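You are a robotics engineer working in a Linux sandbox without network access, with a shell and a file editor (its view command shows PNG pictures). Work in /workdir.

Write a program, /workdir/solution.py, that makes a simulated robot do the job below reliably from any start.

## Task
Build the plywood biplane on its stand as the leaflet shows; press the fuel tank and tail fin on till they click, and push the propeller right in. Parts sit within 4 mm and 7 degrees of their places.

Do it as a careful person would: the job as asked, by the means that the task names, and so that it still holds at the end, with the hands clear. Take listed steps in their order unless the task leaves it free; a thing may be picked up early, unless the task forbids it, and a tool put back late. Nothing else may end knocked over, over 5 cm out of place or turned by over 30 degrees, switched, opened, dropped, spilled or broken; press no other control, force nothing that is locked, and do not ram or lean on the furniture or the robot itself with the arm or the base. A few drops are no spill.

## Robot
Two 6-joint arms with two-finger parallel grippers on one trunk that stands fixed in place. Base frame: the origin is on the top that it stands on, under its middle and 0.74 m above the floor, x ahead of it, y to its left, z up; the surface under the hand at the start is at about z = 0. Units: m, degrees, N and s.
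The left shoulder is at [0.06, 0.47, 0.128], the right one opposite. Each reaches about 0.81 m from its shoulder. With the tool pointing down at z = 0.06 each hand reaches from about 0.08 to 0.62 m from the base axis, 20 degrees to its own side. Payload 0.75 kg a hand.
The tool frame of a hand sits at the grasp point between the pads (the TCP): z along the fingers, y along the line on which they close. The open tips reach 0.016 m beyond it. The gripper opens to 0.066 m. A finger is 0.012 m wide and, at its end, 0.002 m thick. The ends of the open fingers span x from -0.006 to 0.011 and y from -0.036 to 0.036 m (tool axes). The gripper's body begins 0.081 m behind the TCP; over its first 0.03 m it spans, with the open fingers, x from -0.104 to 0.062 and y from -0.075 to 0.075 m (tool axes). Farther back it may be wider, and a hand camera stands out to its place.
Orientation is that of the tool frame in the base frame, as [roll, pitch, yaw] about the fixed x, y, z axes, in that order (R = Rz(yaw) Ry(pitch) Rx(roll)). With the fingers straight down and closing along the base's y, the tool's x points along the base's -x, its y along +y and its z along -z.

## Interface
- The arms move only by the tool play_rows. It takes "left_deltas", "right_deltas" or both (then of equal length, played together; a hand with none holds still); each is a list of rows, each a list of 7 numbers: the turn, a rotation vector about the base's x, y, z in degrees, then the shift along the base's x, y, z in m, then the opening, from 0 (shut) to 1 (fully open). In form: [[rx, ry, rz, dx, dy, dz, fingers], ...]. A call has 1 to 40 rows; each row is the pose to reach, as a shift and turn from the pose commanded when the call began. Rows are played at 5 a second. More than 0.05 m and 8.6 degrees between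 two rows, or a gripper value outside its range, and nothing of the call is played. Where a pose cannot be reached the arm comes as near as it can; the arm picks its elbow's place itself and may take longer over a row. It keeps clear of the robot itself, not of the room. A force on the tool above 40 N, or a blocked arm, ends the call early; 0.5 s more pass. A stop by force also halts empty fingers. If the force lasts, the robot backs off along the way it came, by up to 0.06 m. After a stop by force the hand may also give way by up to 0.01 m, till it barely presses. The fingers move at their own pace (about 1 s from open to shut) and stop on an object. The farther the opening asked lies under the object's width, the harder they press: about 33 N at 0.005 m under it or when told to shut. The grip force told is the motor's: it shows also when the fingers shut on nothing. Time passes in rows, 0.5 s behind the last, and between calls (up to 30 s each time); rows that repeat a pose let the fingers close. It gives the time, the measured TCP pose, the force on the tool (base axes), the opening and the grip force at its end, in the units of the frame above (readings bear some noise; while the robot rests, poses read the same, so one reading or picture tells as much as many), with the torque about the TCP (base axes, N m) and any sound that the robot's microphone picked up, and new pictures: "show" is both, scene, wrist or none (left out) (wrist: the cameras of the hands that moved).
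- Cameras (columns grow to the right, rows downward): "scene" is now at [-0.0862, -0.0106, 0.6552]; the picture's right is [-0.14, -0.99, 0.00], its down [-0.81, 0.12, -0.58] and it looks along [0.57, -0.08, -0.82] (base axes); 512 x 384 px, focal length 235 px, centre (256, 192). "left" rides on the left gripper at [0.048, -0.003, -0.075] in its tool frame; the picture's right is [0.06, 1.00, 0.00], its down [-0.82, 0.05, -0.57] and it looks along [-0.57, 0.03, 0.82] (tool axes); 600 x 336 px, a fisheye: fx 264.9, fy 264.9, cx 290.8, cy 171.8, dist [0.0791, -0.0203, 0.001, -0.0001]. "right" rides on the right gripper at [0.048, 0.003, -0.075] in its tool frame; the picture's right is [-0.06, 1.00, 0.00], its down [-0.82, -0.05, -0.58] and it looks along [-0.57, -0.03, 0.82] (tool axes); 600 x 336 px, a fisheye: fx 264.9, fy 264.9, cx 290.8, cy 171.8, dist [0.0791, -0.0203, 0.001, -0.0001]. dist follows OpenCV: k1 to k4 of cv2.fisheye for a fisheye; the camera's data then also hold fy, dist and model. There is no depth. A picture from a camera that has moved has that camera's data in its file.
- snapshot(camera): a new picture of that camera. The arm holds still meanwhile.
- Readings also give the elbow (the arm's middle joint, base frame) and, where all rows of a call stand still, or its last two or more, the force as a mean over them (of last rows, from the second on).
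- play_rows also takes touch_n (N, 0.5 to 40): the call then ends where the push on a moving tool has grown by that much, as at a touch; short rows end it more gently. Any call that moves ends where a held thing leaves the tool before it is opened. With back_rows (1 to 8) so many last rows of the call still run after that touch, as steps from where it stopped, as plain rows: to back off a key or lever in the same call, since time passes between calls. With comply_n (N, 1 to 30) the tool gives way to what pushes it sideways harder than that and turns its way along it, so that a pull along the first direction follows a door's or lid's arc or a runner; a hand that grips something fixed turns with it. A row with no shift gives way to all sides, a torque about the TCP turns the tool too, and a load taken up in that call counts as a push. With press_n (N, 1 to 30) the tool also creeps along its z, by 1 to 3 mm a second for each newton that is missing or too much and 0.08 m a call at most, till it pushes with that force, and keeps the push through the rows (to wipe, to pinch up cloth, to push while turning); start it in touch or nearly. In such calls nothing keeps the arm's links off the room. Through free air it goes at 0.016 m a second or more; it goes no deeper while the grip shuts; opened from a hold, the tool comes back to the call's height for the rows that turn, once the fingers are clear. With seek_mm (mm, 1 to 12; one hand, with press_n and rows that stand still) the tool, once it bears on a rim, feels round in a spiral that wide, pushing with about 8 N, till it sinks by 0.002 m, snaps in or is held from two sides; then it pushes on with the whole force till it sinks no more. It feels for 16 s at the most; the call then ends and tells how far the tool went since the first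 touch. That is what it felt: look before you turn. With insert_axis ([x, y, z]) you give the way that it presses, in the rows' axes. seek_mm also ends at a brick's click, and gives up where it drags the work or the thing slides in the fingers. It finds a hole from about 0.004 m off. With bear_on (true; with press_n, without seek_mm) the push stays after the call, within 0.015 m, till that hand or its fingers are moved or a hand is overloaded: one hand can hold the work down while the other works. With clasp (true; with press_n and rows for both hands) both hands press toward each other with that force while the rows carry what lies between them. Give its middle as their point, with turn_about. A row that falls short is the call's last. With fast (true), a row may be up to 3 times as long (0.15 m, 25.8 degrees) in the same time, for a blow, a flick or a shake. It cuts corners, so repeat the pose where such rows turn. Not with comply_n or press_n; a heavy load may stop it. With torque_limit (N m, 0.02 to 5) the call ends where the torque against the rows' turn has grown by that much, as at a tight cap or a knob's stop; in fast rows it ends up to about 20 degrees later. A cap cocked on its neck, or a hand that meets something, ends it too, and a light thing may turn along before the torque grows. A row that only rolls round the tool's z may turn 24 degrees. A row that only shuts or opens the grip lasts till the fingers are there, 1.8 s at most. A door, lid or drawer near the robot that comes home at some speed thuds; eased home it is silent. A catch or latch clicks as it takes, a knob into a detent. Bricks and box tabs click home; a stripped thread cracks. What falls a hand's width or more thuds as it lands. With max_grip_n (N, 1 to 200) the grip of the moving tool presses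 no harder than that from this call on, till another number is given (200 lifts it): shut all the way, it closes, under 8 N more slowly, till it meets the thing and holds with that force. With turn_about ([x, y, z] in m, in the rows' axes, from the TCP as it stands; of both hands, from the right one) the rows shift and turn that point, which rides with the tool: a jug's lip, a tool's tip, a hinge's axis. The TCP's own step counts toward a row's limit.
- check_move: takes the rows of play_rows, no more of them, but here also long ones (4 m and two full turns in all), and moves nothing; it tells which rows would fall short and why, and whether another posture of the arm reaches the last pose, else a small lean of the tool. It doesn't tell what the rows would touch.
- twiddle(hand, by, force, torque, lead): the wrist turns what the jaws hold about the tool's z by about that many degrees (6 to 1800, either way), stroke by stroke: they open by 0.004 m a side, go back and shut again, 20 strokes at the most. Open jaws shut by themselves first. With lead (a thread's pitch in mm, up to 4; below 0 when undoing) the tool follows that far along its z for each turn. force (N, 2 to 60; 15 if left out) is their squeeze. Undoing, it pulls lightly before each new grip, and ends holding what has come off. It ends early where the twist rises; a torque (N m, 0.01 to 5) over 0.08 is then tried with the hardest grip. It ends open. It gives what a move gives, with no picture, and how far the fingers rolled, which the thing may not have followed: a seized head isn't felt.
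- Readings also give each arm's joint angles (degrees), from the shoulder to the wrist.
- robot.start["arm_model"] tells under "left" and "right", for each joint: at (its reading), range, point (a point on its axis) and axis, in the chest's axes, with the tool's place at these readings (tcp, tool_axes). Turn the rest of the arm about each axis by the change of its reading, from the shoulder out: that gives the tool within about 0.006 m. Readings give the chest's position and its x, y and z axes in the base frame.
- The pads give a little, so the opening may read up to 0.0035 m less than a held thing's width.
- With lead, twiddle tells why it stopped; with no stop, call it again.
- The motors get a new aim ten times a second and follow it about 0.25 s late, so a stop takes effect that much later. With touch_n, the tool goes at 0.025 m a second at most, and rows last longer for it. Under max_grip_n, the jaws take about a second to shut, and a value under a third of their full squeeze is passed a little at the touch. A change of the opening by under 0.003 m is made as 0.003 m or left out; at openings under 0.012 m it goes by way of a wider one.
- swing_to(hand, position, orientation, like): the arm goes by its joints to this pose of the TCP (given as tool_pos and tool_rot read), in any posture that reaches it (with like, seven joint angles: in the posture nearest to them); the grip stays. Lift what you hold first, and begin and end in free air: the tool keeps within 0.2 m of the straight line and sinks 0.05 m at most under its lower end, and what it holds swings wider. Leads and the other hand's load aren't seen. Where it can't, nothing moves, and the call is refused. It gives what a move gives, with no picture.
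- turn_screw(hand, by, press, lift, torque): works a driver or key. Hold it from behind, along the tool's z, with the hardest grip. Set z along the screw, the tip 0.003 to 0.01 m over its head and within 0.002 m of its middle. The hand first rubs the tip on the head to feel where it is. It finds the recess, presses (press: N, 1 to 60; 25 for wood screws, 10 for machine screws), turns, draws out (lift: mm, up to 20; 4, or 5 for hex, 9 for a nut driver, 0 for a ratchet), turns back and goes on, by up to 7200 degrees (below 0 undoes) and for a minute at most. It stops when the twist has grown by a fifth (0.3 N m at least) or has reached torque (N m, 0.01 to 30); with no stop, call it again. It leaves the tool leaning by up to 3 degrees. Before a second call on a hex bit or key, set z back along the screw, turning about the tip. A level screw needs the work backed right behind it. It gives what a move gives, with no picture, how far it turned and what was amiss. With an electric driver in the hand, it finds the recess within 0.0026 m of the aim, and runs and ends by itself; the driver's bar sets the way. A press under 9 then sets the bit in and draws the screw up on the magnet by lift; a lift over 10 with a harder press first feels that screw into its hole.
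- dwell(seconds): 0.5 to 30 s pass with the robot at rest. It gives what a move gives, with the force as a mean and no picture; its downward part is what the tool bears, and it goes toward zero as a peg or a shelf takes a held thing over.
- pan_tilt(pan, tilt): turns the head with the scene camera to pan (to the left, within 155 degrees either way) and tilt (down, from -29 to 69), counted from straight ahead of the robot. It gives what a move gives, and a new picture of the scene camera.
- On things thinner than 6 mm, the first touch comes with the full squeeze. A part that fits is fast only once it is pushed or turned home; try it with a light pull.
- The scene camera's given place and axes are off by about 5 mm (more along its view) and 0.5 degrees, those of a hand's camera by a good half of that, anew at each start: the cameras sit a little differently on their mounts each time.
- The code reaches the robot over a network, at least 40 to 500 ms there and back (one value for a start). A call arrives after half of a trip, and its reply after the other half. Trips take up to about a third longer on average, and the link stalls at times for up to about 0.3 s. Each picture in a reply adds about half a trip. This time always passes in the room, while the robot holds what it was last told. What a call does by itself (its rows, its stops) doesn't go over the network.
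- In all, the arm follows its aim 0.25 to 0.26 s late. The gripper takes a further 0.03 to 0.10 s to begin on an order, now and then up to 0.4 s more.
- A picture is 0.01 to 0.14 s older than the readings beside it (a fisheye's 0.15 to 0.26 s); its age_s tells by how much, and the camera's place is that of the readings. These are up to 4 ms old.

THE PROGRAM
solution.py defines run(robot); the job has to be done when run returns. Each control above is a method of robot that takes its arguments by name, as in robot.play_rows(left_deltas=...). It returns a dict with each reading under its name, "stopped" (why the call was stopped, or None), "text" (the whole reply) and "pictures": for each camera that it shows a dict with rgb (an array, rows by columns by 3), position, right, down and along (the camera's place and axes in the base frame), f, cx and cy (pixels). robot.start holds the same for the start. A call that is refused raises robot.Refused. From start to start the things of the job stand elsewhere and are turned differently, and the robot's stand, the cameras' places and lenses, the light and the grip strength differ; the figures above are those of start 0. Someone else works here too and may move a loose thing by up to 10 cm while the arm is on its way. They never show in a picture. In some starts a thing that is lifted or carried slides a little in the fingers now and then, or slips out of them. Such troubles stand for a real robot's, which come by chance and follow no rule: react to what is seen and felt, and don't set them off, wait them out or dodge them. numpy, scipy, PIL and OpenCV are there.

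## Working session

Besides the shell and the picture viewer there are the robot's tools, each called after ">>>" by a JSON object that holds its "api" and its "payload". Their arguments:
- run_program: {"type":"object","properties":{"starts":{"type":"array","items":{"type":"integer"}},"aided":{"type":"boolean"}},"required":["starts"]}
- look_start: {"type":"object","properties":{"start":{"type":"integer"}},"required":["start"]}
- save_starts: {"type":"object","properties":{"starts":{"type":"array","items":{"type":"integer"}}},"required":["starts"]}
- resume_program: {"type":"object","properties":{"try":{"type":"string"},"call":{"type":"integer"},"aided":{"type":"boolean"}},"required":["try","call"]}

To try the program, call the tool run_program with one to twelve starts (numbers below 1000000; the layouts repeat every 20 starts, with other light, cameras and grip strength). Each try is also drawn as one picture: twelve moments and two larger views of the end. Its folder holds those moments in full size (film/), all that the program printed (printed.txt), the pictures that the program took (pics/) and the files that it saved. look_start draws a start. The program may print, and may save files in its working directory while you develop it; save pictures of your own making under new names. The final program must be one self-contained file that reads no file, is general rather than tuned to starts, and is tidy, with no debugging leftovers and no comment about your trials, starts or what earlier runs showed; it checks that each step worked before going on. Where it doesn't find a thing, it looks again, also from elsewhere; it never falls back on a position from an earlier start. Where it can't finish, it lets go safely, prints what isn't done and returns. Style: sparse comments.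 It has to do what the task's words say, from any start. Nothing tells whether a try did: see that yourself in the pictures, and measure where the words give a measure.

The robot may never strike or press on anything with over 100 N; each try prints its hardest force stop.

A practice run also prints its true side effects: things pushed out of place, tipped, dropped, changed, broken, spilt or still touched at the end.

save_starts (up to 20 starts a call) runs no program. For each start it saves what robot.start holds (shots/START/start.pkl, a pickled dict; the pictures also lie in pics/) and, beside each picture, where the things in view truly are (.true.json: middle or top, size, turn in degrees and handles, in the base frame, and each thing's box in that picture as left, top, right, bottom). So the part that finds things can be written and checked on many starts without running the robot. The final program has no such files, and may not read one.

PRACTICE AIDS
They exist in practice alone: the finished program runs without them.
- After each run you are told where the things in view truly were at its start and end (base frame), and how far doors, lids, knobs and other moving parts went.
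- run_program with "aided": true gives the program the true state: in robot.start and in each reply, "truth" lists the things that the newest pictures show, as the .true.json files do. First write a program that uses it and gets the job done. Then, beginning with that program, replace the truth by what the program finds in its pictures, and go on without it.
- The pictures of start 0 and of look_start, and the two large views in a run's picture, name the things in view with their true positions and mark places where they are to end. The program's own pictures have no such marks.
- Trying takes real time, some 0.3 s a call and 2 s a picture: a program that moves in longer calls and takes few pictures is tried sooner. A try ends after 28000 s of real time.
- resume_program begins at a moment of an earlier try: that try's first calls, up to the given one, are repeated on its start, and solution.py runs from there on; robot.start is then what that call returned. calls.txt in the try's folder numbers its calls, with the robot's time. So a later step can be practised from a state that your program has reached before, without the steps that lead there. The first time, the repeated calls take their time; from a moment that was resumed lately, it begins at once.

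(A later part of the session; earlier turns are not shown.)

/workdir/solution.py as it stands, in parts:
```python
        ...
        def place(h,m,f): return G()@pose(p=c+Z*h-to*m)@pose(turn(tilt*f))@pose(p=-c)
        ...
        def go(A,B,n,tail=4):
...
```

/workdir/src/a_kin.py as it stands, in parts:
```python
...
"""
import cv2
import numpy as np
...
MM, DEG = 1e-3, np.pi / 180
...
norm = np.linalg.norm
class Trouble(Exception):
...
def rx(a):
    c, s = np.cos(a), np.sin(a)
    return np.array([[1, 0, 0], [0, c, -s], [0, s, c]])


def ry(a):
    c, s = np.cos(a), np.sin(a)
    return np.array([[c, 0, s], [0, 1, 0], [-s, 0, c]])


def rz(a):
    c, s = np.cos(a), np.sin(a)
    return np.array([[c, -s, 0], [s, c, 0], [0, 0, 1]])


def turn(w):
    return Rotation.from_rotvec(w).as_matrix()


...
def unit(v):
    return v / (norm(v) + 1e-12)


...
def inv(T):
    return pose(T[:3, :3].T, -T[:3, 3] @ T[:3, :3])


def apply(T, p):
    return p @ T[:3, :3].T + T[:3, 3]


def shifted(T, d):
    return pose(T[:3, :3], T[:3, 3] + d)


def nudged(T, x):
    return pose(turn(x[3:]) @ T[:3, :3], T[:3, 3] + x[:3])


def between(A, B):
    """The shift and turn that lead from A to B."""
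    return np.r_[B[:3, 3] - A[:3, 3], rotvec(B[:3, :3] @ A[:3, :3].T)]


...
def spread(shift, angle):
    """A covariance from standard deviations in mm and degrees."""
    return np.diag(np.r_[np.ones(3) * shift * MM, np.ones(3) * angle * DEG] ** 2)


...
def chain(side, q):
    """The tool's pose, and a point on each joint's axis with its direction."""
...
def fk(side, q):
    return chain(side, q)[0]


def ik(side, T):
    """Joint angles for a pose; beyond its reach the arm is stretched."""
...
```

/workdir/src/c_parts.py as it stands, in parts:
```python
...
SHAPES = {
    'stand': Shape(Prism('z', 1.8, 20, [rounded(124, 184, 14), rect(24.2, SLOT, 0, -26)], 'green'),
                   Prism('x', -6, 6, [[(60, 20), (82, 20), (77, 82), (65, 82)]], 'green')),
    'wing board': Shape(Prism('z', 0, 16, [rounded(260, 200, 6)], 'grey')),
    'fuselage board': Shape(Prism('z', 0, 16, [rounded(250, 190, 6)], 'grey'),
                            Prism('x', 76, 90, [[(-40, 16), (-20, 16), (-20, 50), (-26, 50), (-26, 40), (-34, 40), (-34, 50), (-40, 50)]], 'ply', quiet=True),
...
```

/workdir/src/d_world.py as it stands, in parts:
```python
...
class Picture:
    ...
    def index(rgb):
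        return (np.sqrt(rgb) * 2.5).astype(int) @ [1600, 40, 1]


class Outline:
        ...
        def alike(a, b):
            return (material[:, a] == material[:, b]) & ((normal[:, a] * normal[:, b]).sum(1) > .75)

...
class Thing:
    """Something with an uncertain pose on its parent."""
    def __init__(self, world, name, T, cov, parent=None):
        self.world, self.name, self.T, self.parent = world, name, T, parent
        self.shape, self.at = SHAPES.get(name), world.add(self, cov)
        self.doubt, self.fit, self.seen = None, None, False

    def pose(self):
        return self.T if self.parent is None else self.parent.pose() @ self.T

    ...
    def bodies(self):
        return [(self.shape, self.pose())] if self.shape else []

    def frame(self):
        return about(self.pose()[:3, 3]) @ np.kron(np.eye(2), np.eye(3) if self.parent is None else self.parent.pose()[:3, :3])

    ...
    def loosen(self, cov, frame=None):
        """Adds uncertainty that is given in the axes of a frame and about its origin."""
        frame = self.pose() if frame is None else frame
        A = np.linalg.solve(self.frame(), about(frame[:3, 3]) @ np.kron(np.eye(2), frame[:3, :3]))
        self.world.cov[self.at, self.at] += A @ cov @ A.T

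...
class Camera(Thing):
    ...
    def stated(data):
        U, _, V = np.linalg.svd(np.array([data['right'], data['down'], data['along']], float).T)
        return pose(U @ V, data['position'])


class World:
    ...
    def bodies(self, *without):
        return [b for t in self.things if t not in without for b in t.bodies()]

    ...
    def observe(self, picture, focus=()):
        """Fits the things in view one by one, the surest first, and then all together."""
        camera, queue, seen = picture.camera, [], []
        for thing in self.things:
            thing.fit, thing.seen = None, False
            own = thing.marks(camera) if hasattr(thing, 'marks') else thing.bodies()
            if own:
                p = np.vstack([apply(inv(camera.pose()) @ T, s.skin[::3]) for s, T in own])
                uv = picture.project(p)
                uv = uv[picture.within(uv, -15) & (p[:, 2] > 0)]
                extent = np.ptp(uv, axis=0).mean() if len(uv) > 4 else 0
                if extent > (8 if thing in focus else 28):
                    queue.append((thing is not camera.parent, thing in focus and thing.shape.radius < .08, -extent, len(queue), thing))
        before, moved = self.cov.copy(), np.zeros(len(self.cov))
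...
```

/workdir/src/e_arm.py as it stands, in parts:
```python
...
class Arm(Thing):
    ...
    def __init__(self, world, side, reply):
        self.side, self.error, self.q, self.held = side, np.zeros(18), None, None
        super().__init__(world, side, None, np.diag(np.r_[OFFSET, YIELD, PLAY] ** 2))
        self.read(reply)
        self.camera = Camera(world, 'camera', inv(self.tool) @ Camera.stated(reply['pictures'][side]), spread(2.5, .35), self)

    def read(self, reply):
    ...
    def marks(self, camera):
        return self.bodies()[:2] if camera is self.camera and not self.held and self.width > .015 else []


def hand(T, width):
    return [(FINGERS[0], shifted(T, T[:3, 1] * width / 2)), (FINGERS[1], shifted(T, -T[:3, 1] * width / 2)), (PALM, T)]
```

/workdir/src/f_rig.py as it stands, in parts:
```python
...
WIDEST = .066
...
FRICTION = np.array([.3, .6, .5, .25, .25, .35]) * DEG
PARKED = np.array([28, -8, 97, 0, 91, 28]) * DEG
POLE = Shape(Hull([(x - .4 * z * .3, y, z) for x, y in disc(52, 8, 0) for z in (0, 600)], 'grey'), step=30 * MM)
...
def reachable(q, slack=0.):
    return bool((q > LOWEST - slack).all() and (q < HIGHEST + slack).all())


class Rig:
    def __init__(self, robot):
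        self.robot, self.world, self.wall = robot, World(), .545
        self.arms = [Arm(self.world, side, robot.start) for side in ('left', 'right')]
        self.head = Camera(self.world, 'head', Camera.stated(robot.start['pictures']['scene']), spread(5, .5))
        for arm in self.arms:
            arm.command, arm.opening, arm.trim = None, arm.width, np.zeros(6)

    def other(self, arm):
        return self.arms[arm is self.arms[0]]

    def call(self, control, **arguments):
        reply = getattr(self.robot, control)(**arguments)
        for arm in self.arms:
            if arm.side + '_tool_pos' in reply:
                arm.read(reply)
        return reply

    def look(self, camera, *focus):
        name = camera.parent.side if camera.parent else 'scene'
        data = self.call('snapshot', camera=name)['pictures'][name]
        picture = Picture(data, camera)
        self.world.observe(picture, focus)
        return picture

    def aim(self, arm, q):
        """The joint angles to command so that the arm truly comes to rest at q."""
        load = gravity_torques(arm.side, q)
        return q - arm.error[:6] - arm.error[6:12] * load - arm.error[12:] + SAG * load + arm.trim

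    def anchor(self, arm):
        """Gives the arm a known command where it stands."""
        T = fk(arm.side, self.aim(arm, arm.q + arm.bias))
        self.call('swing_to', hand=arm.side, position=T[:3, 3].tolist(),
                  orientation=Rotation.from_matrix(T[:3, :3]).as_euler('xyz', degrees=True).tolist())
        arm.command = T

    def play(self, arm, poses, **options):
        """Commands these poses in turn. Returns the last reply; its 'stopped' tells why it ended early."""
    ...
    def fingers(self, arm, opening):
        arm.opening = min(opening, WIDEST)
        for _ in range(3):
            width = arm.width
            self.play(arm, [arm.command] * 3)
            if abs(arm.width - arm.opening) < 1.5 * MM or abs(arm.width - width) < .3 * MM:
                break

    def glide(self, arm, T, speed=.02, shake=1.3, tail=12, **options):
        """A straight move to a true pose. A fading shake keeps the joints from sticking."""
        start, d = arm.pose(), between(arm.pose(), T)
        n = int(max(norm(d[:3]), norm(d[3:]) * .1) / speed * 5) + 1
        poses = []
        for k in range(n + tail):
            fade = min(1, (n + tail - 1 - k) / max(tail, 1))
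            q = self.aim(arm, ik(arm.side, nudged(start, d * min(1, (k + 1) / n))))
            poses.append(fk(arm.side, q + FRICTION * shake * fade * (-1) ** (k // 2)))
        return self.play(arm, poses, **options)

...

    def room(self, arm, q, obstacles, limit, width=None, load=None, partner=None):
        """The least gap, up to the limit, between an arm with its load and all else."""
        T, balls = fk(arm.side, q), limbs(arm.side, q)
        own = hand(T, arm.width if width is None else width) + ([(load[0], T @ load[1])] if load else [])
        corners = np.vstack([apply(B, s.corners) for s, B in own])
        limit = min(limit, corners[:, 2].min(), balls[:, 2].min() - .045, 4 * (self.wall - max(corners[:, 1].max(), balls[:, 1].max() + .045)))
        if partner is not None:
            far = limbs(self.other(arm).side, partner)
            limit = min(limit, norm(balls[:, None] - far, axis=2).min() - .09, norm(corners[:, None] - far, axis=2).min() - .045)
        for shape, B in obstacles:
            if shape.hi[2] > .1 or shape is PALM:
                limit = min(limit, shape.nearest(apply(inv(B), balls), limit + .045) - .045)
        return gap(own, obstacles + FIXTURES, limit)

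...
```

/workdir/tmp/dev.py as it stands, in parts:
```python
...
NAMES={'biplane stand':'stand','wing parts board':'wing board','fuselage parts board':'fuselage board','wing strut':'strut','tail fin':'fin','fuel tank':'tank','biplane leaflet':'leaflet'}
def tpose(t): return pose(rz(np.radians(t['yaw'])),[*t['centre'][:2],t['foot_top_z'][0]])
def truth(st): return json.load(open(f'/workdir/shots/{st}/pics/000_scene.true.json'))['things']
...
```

```bash
cd /workdir && export OMP_NUM_THREADS=1 && python3 - <<'E'
s=open('src/f_rig.py').read()
s=s.replace("PARKED = ","STIFFNESS = np.array([43, 170, 170, 40, 30, 11])\nSIGNS = np.array(np.meshgrid(1, *[[1, -1]] * 5)).reshape(6, -1).T\nPAD = np.array([4, 0, 12]) * MM\nPARKED = ")
i=s.index("    def glide("); j=s.index("    def room(")
s=s[:i]+'''    def commands(self, arm, poses, point=PAD, pushes=None, tail=6):
        """Commands that lead the tool through true poses, with a point of it pushing with the given forces.

        Moving joints are led by their friction, and the others are shaken by as much so that they don't stick.
        """
        last, rows, n = arm.q + arm.bias, [], len(poses) + tail
        for k in range(n):
            i = min(k, len(poses) - 1)
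            q = ik(arm.side, poses[i])
            T, points, axes = chain(arm.side, q)
            J = np.cross(axes, apply(T, point) - points)
            if k == 0:
                signs = SIGNS[norm((SIGNS * FRICTION) @ J, axis=1).argmin()]
            moving, last = np.clip((q - last) / (.5 * FRICTION), -1, 1), q
            shake = 1.2 * signs * (-1) ** (k // 2) * min(1, (n - 1 - k) / max(tail / 2, 1))
            strain = 0 if pushes is None else J @ pushes[i] / STIFFNESS
            rows.append(fk(arm.side, self.aim(arm, q) + strain + FRICTION * (.7 * moving + (1 - abs(moving)) * shake)))
        return rows

    def follow(self, arm, poses, point=PAD, pushes=None, tail=6):
        reply = self.play(arm, self.commands(arm, poses, point, pushes, tail))
        if reply['stopped']:
            raise Trouble('the %s arm was stopped: %s' % (arm.side, reply['stopped']))

    def glide(self, arm, T, speed=.025, tail=2):
        start, d = arm.pose(), between(arm.pose(), T)
        n = int(max(norm(d[:3]), norm(d[3:]) * .1) / speed * 5) + 1
        self.follow(arm, [nudged(start, d * (k + 1) / n) for k in range(n)], tail=tail)

    def settle(self, arm, T, tolerance, point=PAD, tries=3):
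        """Comes to rest with a point of the tool within the tolerance, if it can."""
        for _ in range(tries):
            self.glide(arm, T, tail=10)
            arm.trim = np.clip(arm.trim + .2 * (ik(arm.side, T) - arm.q - arm.bias), -.4 * DEG, .4 * DEG)
            if norm(apply(arm.pose(), point) - apply(T, point)) < tolerance:
                break

'''+s[j:]
s=s.replace('''    def aim(self, arm, q):''','''    def look_round(self, pan, tilt):
        data = self.call('pan_tilt', pan=pan, tilt=tilt)['pictures']['scene']
        self.head.T, self.stated = Camera.stated(data) @ inv(self.stated) @ self.head.T, Camera.stated(data)
        self.head.loosen(spread(1.5, .2))
        picture = Picture(data, self.head)
        self.world.observe(picture)
        return picture

    def aim(self, arm, q):''')
s=s.replace("        self.head = Camera(self.world, 'head', Camera.stated(robot.start['pictures']['scene']), spread(5, .5))\n","        self.stated = Camera.stated(robot.start['pictures']['scene'])\n        self.head = Camera(self.world, 'head', self.stated, spread(5, .5))\n")
s=s.replace('''        name = camera.parent.side if camera.parent else 'scene'
        data = self.call('snapshot', camera=name)['pictures'][name]
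        picture = Picture(data, camera)
        self.world.observe(picture, focus)
''','''        picture = Picture(self.call('snapshot', camera=arm.side)['pictures'][arm.side], arm.camera)
        self.world.observe(picture, focus)
''').replace("def look(self, camera, *focus):","def look(self, arm, *focus):")
s=s.replace('''        arm.opening = min(opening, WIDEST)
        for _ in range(3):''','''        arm.opening = min(opening, WIDEST)
        if arm.command is None:
            self.anchor(arm)
        for _ in range(3 * (abs(arm.width - arm.opening) > 1.5 * MM)):''')
open('src/f_rig.py','w').write(s)

s=open('src/e_arm.py').read()
s=s.replace("self.side, self.error, self.q, self.held = side, np.zeros(18), None, None","self.side, self.error, self.q, self.held, self.looks = side, np.zeros(18), None, None, 0")
s=s.replace("if camera is self.camera and not self.held and self.width > .015 else []","if camera is self.camera and self.looks < 3 and self.width > .06 else []")
open('src/e_arm.py','w').write(s)
s=open('src/f_rig.py').read()
s=s.replace("        self.world.observe(picture, focus)\n","        self.world.observe(picture, focus)\n        arm.looks += arm.seen\n")
open('src/f_rig.py','w').write(s)
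s=open('src/d_world.py').read()
s=s.replace("self.doubt, self.fit, self.seen = None, None, False","self.doubt, self.fit, self.seen, self.found = None, None, False, True")
s=s.replace("        return [(self.shape, self.pose())] if self.shape else []\n","        return [(self.shape, self.pose())] if self.shape and self.found else []\n\n    def marks(self, camera):\n        \"\"\"The bodies whose edges this camera is to follow.\"\"\"\n        return self.bodies() if self.name != 'leaflet' else []\n")
s=s.replace("own = thing.marks(camera) if hasattr(thing, 'marks') else thing.bodies()","own = thing.marks(camera)")
open('src/d_world.py','w').write(s)
E
cat > src/g_plan.py <<'E'
from f_rig import *
# ---------------------------------------------------------------- grips

class Part:
    """Where a part goes on the stand, on what, and how; and where it can be gripped.

    Its mouth is the middle of the joint's leading face, of the given size; it slides on by its depth.
    A site is (axis along which the fingers close, width, middle, cost of fitting the part with that grip).
    """

    def __init__(self, place, on, depth, mouth, size, male, sites, alike=(pose(),), axes=np.eye(3)):
        self.place, self.depth, self.size = pose(p=np.array(place) * MM), depth * MM, np.array(size) * MM
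        self.mouth, self.on, self.male, self.sites, self.alike = pose(axes, np.array(mouth) * MM), on, male, sites, alike
        self.out = axes[:, 2]


def wing_sites(chord):
    return [(Y, chord, (x, 0, 2.5), abs(x) / 20) for x in (0, -25, 25, -55, 55)]


BOTH_WAYS = pose(), pose(rz(np.pi))
PARTS = {
    'undercarriage': Part((0, -26, 8), 'stand', 12, (0, 0, 0), (24, 6), True,
                          [(X, 6, (0, 0, 60), 0), (Y, 20, (0, 0, 60), .5), (X, 30, (0, 0, 49), .3), (Y, 36, (0, 0, 49), .3),
                           (Y, 6, (0, 0, 20), 1), (Y, 6, (23, 0, 30), 2), (Y, 6, (-23, 0, 30), 2)], BOTH_WAYS),
    'lower wing': Part((0, -26, 60), 'undercarriage', 19, (0, 0, 0), (6, 19), False, wing_sites(42), BOTH_WAYS),
    'fuselage': Part((0, 2.9, 66), 'undercarriage', 13, (0, -28.9, 0), (6, 19), False,
                     [(X, 18.5, (0, y, z), abs(y + 25) / 25) for y, z in ((-62, 22), (-29, 24), (-10, 22), (10, 17), (35, 20))] + [(X, 6, (0, -28.9, 46), .7)]),
    'strut': Part((78, -26, 60), 'lower wing', 6, (0, 0, 0), (6, 25), True,
                  [(X, 6, (0, 0, 54), .5), (Y, 36, (0, 0, 52), .3), (X, 6, (0, 0, 32), 0), (Y, 36, (0, 0, 12), .3), (X, 6, (0, 0, 10), 3)],
                  [A @ B for A in BOTH_WAYS for B in (pose(), pose(ry(np.pi), (0, 0, 64 * MM)))]),
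    'upper wing': Part((0, -26, 118), 'fuselage', 18, (0, 0, 0), (6, 19), False, wing_sites(48), BOTH_WAYS),
    'tank': Part((0, -26, 124), 'fuselage', 12, (0, 0, 0), (6, 19), False,
                 [(X, 20, (0, y, z), abs(y) / 9) for y in (0, -9, 9) for z in (4.3, 8.5)] + [(Y, 36, (0, 0, z), .3) for z in (4.3, 8.5)]
                 + [(Z, 12.8, (0, y, 6.4), 9) for y in (-12, 12)], [A @ B for A in BOTH_WAYS for B in (pose(), pose(ry(np.pi), (0, 0, 12.8 * MM)))]),
    'tailplane': Part((0, 71, 91.7), 'fuselage', 18, (0, 0, 0), (6, 15), False, [(Y, 34, (0, 0, 3.5), 0)] + [(Z, 6, (x, 9, 3), 3) for x in (-28, 28)]),
    'fin': Part((0, 72.2, 97.7), 'fuselage', 12, (0, -1.2, 0), (6, 15), False,
                [(X, 6, (0, 0, 19), 0), (Y, 28, (0, -1.2, 8.5), .3), (X, 16, (0, -1.2, 8.5), .3), (X, 6, (0, 7, 33), 1)]),
    'propeller': Part((0, -75, 75), 'fuselage', 22, (0, 17, 10), (5, 5), True,
                      [(Y, 6, (x, -8.5, 10), abs(x) / 12 - 1.5) for x in (-19, 19, -32, 32)] + [(Z, 16, (x, -8.5, 10), 1) for x in (-22, 22)]
                      + [(axis, 15, (0, -12.5, 10), 1) for axis in (Z,)],
                      (pose(), pose(ry(np.pi), (0, 0, 20 * MM))), rx(np.pi / 2)),
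}


class Grip:
    """A pose of the tool in a part's frame."""

    def __init__(self, T, width, cost):
        self.T, self.width, self.cost = T, width, cost
        self.opening = min(width + 16 * MM, WIDEST)


def backed(T, distance):
    return T @ pose(p=-distance * Z)


@functools.cache
def grips(name):
    found = []
    for axis, width, middle, cost in PARTS[name].sites:
        for angle in np.arange(-165, 181, 15):
            approach = turn(axis * angle * DEG) @ (X if axis is Z else -Z)
            for side in (axis, -axis):
                R = np.c_[np.cross(side, approach), side, approach]
                grip = Grip(pose(R, np.array(middle) * MM - R @ PAD), width * MM, cost)
                hands = hand(grip.T, grip.width + 5 * MM) + hand(backed(grip.T, 12 * MM), grip.opening)[:2]
                if gap(hands, [(SHAPES[name], pose())], 2 * MM) >= 1.5 * MM:
                    found.append(grip)
    return found


def awkwardness(q):
    a = q / DEG
    return (max(55 - a[2], 0) / 25) ** 2 + (max(a[2] - 140, 0) / 20) ** 2 + (a[3] / 130) ** 2 + (max(35 - a[4], a[4] - 105, 0) / 18) ** 2 + (a[5] / 160) ** 4


def strain(arm, poses):
    """How awkward these poses are, one after the other; infinite if the arm can't take them."""
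    qs = np.array([ik(arm.side, T) for T in poses])
    if not reachable(qs) or np.ptp(qs, axis=0).max() > 60 * DEG:
        return np.inf
    return max(awkwardness(q) for q in qs)


def tilted(part, corner, amount):
    """The part's pose, in its own frame, with one corner of the joint leading."""
    angles = np.where(part.size < 10 * MM, 10, 6) * corner * amount * DEG * (.7 if part is PARTS['upper wing'] else 1)
    pivot = part.mouth @ pose(p=np.r_[corner * part.size / 2, 0])
    return pivot @ pose(turn([-angles[1], angles[0], 0])) @ inv(pivot)


CORNERS = np.array([(1, 1), (-1, -1), (1, -1), (-1, 1)])


class Planner:
    """Chooses arms and grips that take a part from where it is to its place."""

    def __init__(self, rig, thing, goal):
        self.rig, self.thing, self.goal, self.part = rig, thing, goal, PARTS[thing.name]
        self.obstacles = rig.world.bodies(thing, *rig.arms)

    def cramp(self, arm, poses, width, least):
        room = .008
        for T in poses:
            room = self.rig.room(arm, ik(arm.side, T), self.obstacles, room, width)
            if room < least:
                return np.inf
        return (1 - room / .008) ** 2 * 2

    def picking(self, arm, grip):
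        T = self.thing.pose() @ grip.T
        cost = strain(arm, [T, backed(T, .05), shifted(T, .04 * Z)]) * .6 + (1 + T[2, 2]) * 1.5
        if cost == np.inf or T[2, 2] > .05:
            return np.inf
        return cost + self.cramp(arm, [T, backed(T, .02), backed(T, .05)], grip.opening, 1.2 * MM)

    def corners(self, arm, grip, goal):
        entry = goal @ pose(p=self.part.out * self.part.depth)
        found = []
        for corner in CORNERS:
            T = entry @ tilted(self.part, corner, 1) @ grip.T
            cost = strain(arm, [T, goal @ grip.T, shifted(T, goal[:3, :3] @ self.part.out * .02)])
            if cost < np.inf:
                found.append((cost + self.cramp(arm, [T], grip.width, 2 * MM), corner))
        return sorted((f for f in found if f[0] < np.inf), key=lambda f: f[0])

    def seating(self, arm, grip, alike):
        """The cost of fitting the part with this grip, turned as one of its likes."""
        T = self.goal @ alike @ grip.T
        if T[2, 2] > .05 or strain(arm, [T, backed(T, .04)]) == np.inf:
            return np.inf
        middle = apply(alike @ grip.T, PAD) - self.part.mouth[:3, 3]
        cost = grip.cost + (1 + T[2, 2]) * 3 + 2 * (alike[2, 2] < 0 and self.thing.name == 'strut')
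        cost += self.cramp(arm, [T], grip.width + 5 * MM, .5 * MM)
        cost += cost < np.inf and self.cramp(arm, [backed(T, .015), backed(T, .04)], grip.width + 10 * MM, 2 * MM)
        corners = self.corners(arm, Grip(alike @ grip.T, grip.width, 0), self.goal) if cost < np.inf else []
        return cost + corners[0][0] + .2 * (4 - len(corners)) if corners else np.inf

    def best_seating(self, arm, grip):
        return min(((self.seating(arm, grip, alike), alike) for alike in self.part.alike), key=lambda s: s[0])

    @staticmethod
    def apart(first, second):
        """Whether two hands can hold the part together, and come and go."""
        a, b = first.T, second.T
        if a[:3, 2] @ b[:3, 2] > .5:
            return False
        holding = hand(a, first.width), hand(b, second.width)
        moving = [hand(g.T, g.width + .012) + hand(backed(g.T, .02), g.width + .012) for g in (first, second)]
        return all(gap(x, y, .006) >= .005 for x, y in ((moving[0], holding[1]), (moving[1], holding[0])))

    def meeting(self, giver, first, second):
        """A pose of the part at which one hand can pass it to the other."""
        taker, rng = self.rig.other(giver), np.random.default_rng(0)
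        across = unit(first.T[:3, 2] - second.T[:3, 2]) * (1 if giver.side == 'right' else -1)
        base = turn(unit(np.cross(across, Y)) * np.arccos(np.clip(across @ Y, -1, 1)))
        middle, options = (first.T[:3, 3] + second.T[:3, 3]) / 2, []
        for _ in range(500):
            R = turn(rng.normal(size=3) * .35) @ ry(rng.uniform(-np.pi, np.pi)) @ base
            spot = rng.uniform([.12, -.25, .07], [.42, .25, .26])
            H = pose(R, spot - R @ middle)
            cost = strain(giver, [H @ first.T, backed(H @ first.T, .04)])
            cost += cost < np.inf and strain(taker, [H @ second.T, backed(H @ second.T, .05)])
            if cost < np.inf:
                options.append((cost * .5 + spot[2] * 6 + 1.5 * np.exp(-(norm(spot[:2] - self.goal[:2, 3]) / .13) ** 2), H))
        for cost, H in sorted(options, key=lambda o: o[0])[:60]:
            qs = [ik(giver.side, H @ first.T), ik(taker.side, H @ second.T)]
            if all(self.rig.room(arm, ik(arm.side, T), self.obstacles, .021, WIDEST, load, q) > .02 for arm, T, load, q in (
                    (giver, H @ first.T, (self.thing.shape, inv(first.T)), None), (giver, backed(H @ first.T, .05), None, qs[1]),
                    (taker, H @ second.T, None, None), (taker, backed(H @ second.T, .05), None, qs[0]))):
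                return cost, H
        return np.inf, None

    def plan(self, avoid=()):
        """A list of (arm, grip, where the part is when that grip is taken)."""
        holder = self.thing.parent if self.thing.parent in self.rig.arms else None
        options = [(arm, grip) for arm in self.rig.arms for grip in grips(self.thing.name)]
        if holder:
            starts = [(0, holder, Grip(inv(self.thing.T), holder.grip.width, holder.grip.cost))]
        else:
            starts = [(self.picking(arm, grip) + avoid.count((arm, grip)), arm, grip) for arm, grip in options]
        starts = sorted((s for s in starts if s[0] < np.inf), key=lambda s: s[0])
        plans = [(cost + self.best_seating(arm, grip)[0], [(arm, grip, None)]) for cost, arm, grip in starts]
        best = min(plans, key=lambda p: p[0], default=(np.inf, None))
        if best[0] > 7 and starts:
            ends = sorted(((self.best_seating(arm, grip)[0], arm, grip) for arm, grip in options), key=lambda e: e[0])
            ends = [e for e in ends if e[0] < np.inf]
            pairs = sorted(((a[0] + b[0] + 3, a, b) for a in starts for b in ends if a[1] is not b[1]), key=lambda p: p[0])
            tried = 0
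            for cost, (_, giver, first), (_, taker, second) in pairs[:1500]:
                if cost + 1.5 > best[0] or tried > 25:
                    break
                if self.apart(first, second):
                    tried += 1
                    extra, H = self.meeting(giver, first, second)
                    if cost + extra < best[0]:
                        best = cost + extra, [(giver, first, None), (taker, second, H)]
            if best[0] == np.inf:
                best = self.there_and_back(starts, ends)
        if best[0] == np.inf:
            raise Trouble('no way to bring the %s to its place' % self.thing.name)
        self.cost = best[0]
        return best[1]

    def there_and_back(self, starts, ends):
        tried = 0
        for _, arm, first in starts[:8]:
            for second in sorted(grips(self.thing.name), key=lambda g: g.T[:3, 2] @ first.T[:3, 2]):
                if tried < 40 and self.apart(first, second):
                    for _, _, third in itertools.islice((e for e in ends[:80] if e[1] is arm and self.apart(second, e[2])), 2):
                        tried += 1
                        there, back = self.meeting(arm, first, second), self.meeting(self.rig.other(arm), second, third)
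                        if there[0] + back[0] < np.inf:
                            return 20, [(arm, first, None), (self.rig.other(arm), second, there[1]), (arm, third, back[1])]
        return np.inf, None
E
sed -i 's/^import cv2$/import functools\nimport itertools\n\nimport cv2/' src/a_kin.py
cat > tmp/t4.py <<'E'
import sys; sys.path[:0]=['/workdir/src','/workdir/tmp']
from dev import *
from h_find import *
STEPS=[('undercarriage',1),('lower wing',1),('fuselage',1),('strut',1),('strut',-1),('upper wing',1),('tank',1),('tailplane',1),('fin',1),('propeller',1)]
def tp(t,n):
    if t['tilt']<5: return tpose(t)
    sh=SHAPES[n]; best=None
    for ax in (X,-X,Y,-Y):
        R=rz(t['yaw']*DEG)@turn(ax*t['tilt']*DEG); c=apply(pose(R),np.array(list(itertools.product(*zip(sh.lo,sh.hi)))))
        e=abs(np.ptp(c[:,2])-(t['foot_top_z'][1]-t['foot_top_z'][0]))
        if best is None or e<best[0]: best=e,R
    T=pose(best[1],t['centre']-best[1]@sh.mid); T[2,3]-=apply(T,sh.corners)[:,2].min(); return T
for st in map(int,sys.argv[1:]):
    class R: start=start(st)
    rig=Rig(R); w=rig.world; TH=[Thing(w,NAMES.get(t['name'],t['name']),tp(t,NAMES.get(t['name'],t['name'])),spread(1,1)) for t in truth(st)]
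    S=[t for t in TH if t.name=='stand'][0]; out=[]; t0=time.time()
    rig.wall=max(.545,max(apply(t.pose(),t.shape.corners)[:,1].max() for t in TH)+.07)
    for n,sg in STEPS:
        th=[t for t in TH if t.name==n][0]; TH.remove(th); place=PARTS[n].place.copy(); place[0,3]*=sg
        P=Planner(rig,th,S.pose()@place)
        try:
            p=P.plan(); a,g,_=p[-1]; c,al=P.best_seating(a,g); lean=np.degrees(np.arccos(-(al@g.T)[2,2]))
            out.append('%s:%s%d/%.1f'%(n[:2],''.join(x[0].side[0].upper() for x in p),round(lean),P.cost))
        except Trouble: out.append(n[:4]+':FAIL')
        th.T=S.pose()@place
    print(st,' '.join(out),'t%.0f'%(time.time()-t0),flush=True)
E
(python3 tmp/t4.py $(seq 0 9) > tmp/a.txt 2>&1 & python3 tmp/t4.py $(seq 10 19) > tmp/b.txt 2>&1; wait); cat tmp/a.txt tmp/b.txt
```

```text
0 un:R0/0.0 lo:L0/0.3 fu:R0/0.8 st:R15/0.6 st:R0/0.4 up:L0/0.0 ta:L0/1.3 ta:LR90/11.4 fi:L0/1.7 pr:R0/1.8 t4
1 un:R15/0.7 lo:L0/0.3 fu:L15/0.5 st:R0/0.0 st:R30/2.4 up:L0/0.1 ta:L0/0.9 ta:LR90/12.3 fi:L45/5.0 pr:R0/2.0 t4
2 un:L0/0.0 lo:L0/0.2 fu:R15/0.8 st:R15/0.7 st:R30/1.4 up:L0/0.1 ta:L0/1.3 ta:LR90/12.1 fi:LR0/6.1 pr:RL15/5.3 t5
3 un:R15/0.7 lo:L0/0.3 fu:L0/0.5 st:R30/1.9 st:R0/0.5 up:L0/0.1 ta:L15/3.0 ta:LR90/11.5 fi:LR0/7.6 pr:R15/2.5 t4
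4 un:R0/0.0 lo:L15/0.5 fu:R15/1.8 st:R0/0.0 st:R0/0.5 up:L15/0.4 ta:L15/1.9 ta:LR90/11.7 fi:LR0/5.8 pr:R15/2.9 t4
5 un:R15/0.2 lo:L0/0.5 fu:R15/0.3 st:R0/0.0 st:R15/0.7 up:L0/0.4 ta:L0/1.5 ta:LR90/11.0 fi:LR0/6.2 pr:RL15/6.0 t7
6 un:R15/0.5 lo:L0/0.3 fu:R15/0.8 st:R0/0.0 st:R30/1.4 up:L0/0.1 ta:L15/2.1 ta:LR90/12.2 fin:FAIL pr:R0/1.7 t3
7 un:R0/0.0 lo:L0/0.2 fu:R0/0.4 st:R0/0.0 st:R0/0.4 up:L0/0.3 ta:L0/1.2 ta:LRL90/20.0 fi:L45/5.1 pr:R0/1.3 t4
8 un:R0/0.0 lo:L15/0.5 fu:R0/0.3 st:R0/0.0 st:R15/1.0 up:L15/0.4 ta:LR0/5.3 ta:LR90/11.3 fi:L45/5.3 pr:R0/1.8 t7
9 un:R0/0.0 lo:L30/2.0 fu:R0/0.2 st:R0/0.0 st:R0/0.5 up:L45/6.4 ta:L15/1.8 ta:LR90/12.9 fi:LR0/5.5 pr:R0/1.5 t3
10 un:R0/0.1 lo:L15/0.7 fu:R0/0.3 st:R0/0.1 st:R15/0.5 up:L15/1.0 ta:L15/2.3 ta:LR90/12.6 fi:LR0/5.7 pr:R15/3.1 t4
11 un:R0/0.0 lo:L15/1.3 fu:R15/0.4 st:R0/0.1 st:R0/0.3 up:L30/1.6 ta:L15/2.6 ta:LR90/14.6 fi:R60/5.3 pr:R0/1.2 t3
12 un:R15/0.2 lo:L0/0.3 fu:R0/0.6 st:R15/0.4 st:R0/0.3 up:L0/0.1 ta:L15/2.0 ta:LR90/10.9 fi:L60/5.3 pr:R0/1.2 t4
13 un:R0/0.1 lo:L15/0.8 fu:R0/0.3 st:R15/0.9 st:R0/0.3 up:L15/1.0 ta:R15/1.8 ta:LR90/11.6 fin:FAIL pr:R0/1.2 t3
14 un:R15/0.7 lo:L0/0.3 fu:R30/1.7 st:R30/2.1 st:R15/0.5 up:L0/0.1 ta:L0/1.1 ta:LR90/11.4 fi:LR45/8.8 pr:R0/1.2 t4
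15 un:R0/0.0 lo:L0/0.4 fu:R0/0.4 st:R0/0.0 st:R15/0.8 up:L15/0.4 ta:L30/2.9 ta:LR90/12.9 fin:FAIL pr:R0/1.7 t4
16 un:R15/0.5 lo:L0/0.2 fu:L45/2.0 st:R0/0.1 st:R30/2.1 up:L0/0.1 ta:L0/0.9 ta:LR90/12.9 fin:FAIL pr:R15/2.3 t4
17 un:R15/0.7 lo:L0/0.3 fu:R30/1.7 st:R45/2.5 st:R15/0.5 up:L0/0.1 ta:L0/1.4 ta:LR90/11.3 fi:LR30/6.6 pr:R15/2.4 t4
18 un:R15/0.5 lo:L0/0.2 fu:L0/0.5 st:R0/0.1 st:R30/2.0 up:L0/0.1 ta:L15/1.7 ta:LR90/13.6 fi:L60/5.4 pr:R0/1.7 t4
19 un:R0/0.0 lo:L15/0.4 fu:R0/0.3 st:R15/0.4 st:R0/0.3 up:L15/0.6 ta:L30/3.5 ta:LR90/11.4 fi:RL0/7.4 pr:R0/1.2 t3
```

```bash
cd /workdir; ls; ls src tmp; wc -l src/*.py
```

```text
lib
pics
runs
shots
solution.py
src
start0
tmp
src:
__pycache__
a_kin.py
b_geo.py
c_parts.py
d_world.py
e_arm.py
f_rig.py
g_plan.py
h_find.py

tmp:
P.json
P1.json
__pycache__
a.png
a.txt
b.png
b.txt
b1.png
b2.png
ba.py
ba1.pkl
boot.py
cams.pkl
col.py
dev.py
ex2.py
f2.py
f3.py
ft.py
fv.py
j1.py
j2.py
k.py
lv.py
m0.png
m1.png
m2.png
m3.png
mm.py
models.py
mont.py
o.png
o2.png
ov.py
r1.py
reach.py
rec.py
rectify.py
s1.py
s2.py
s3.py
t1.py
t2.py
t3.py
t4.py
w_start60
  135 src/a_kin.py
  161 src/b_geo.py
   78 src/c_parts.py
  318 src/d_world.py
   49 src/e_arm.py
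  209 src/f_rig.py
  216 src/g_plan.py
  135 src/h_find.py
 1301 total
```

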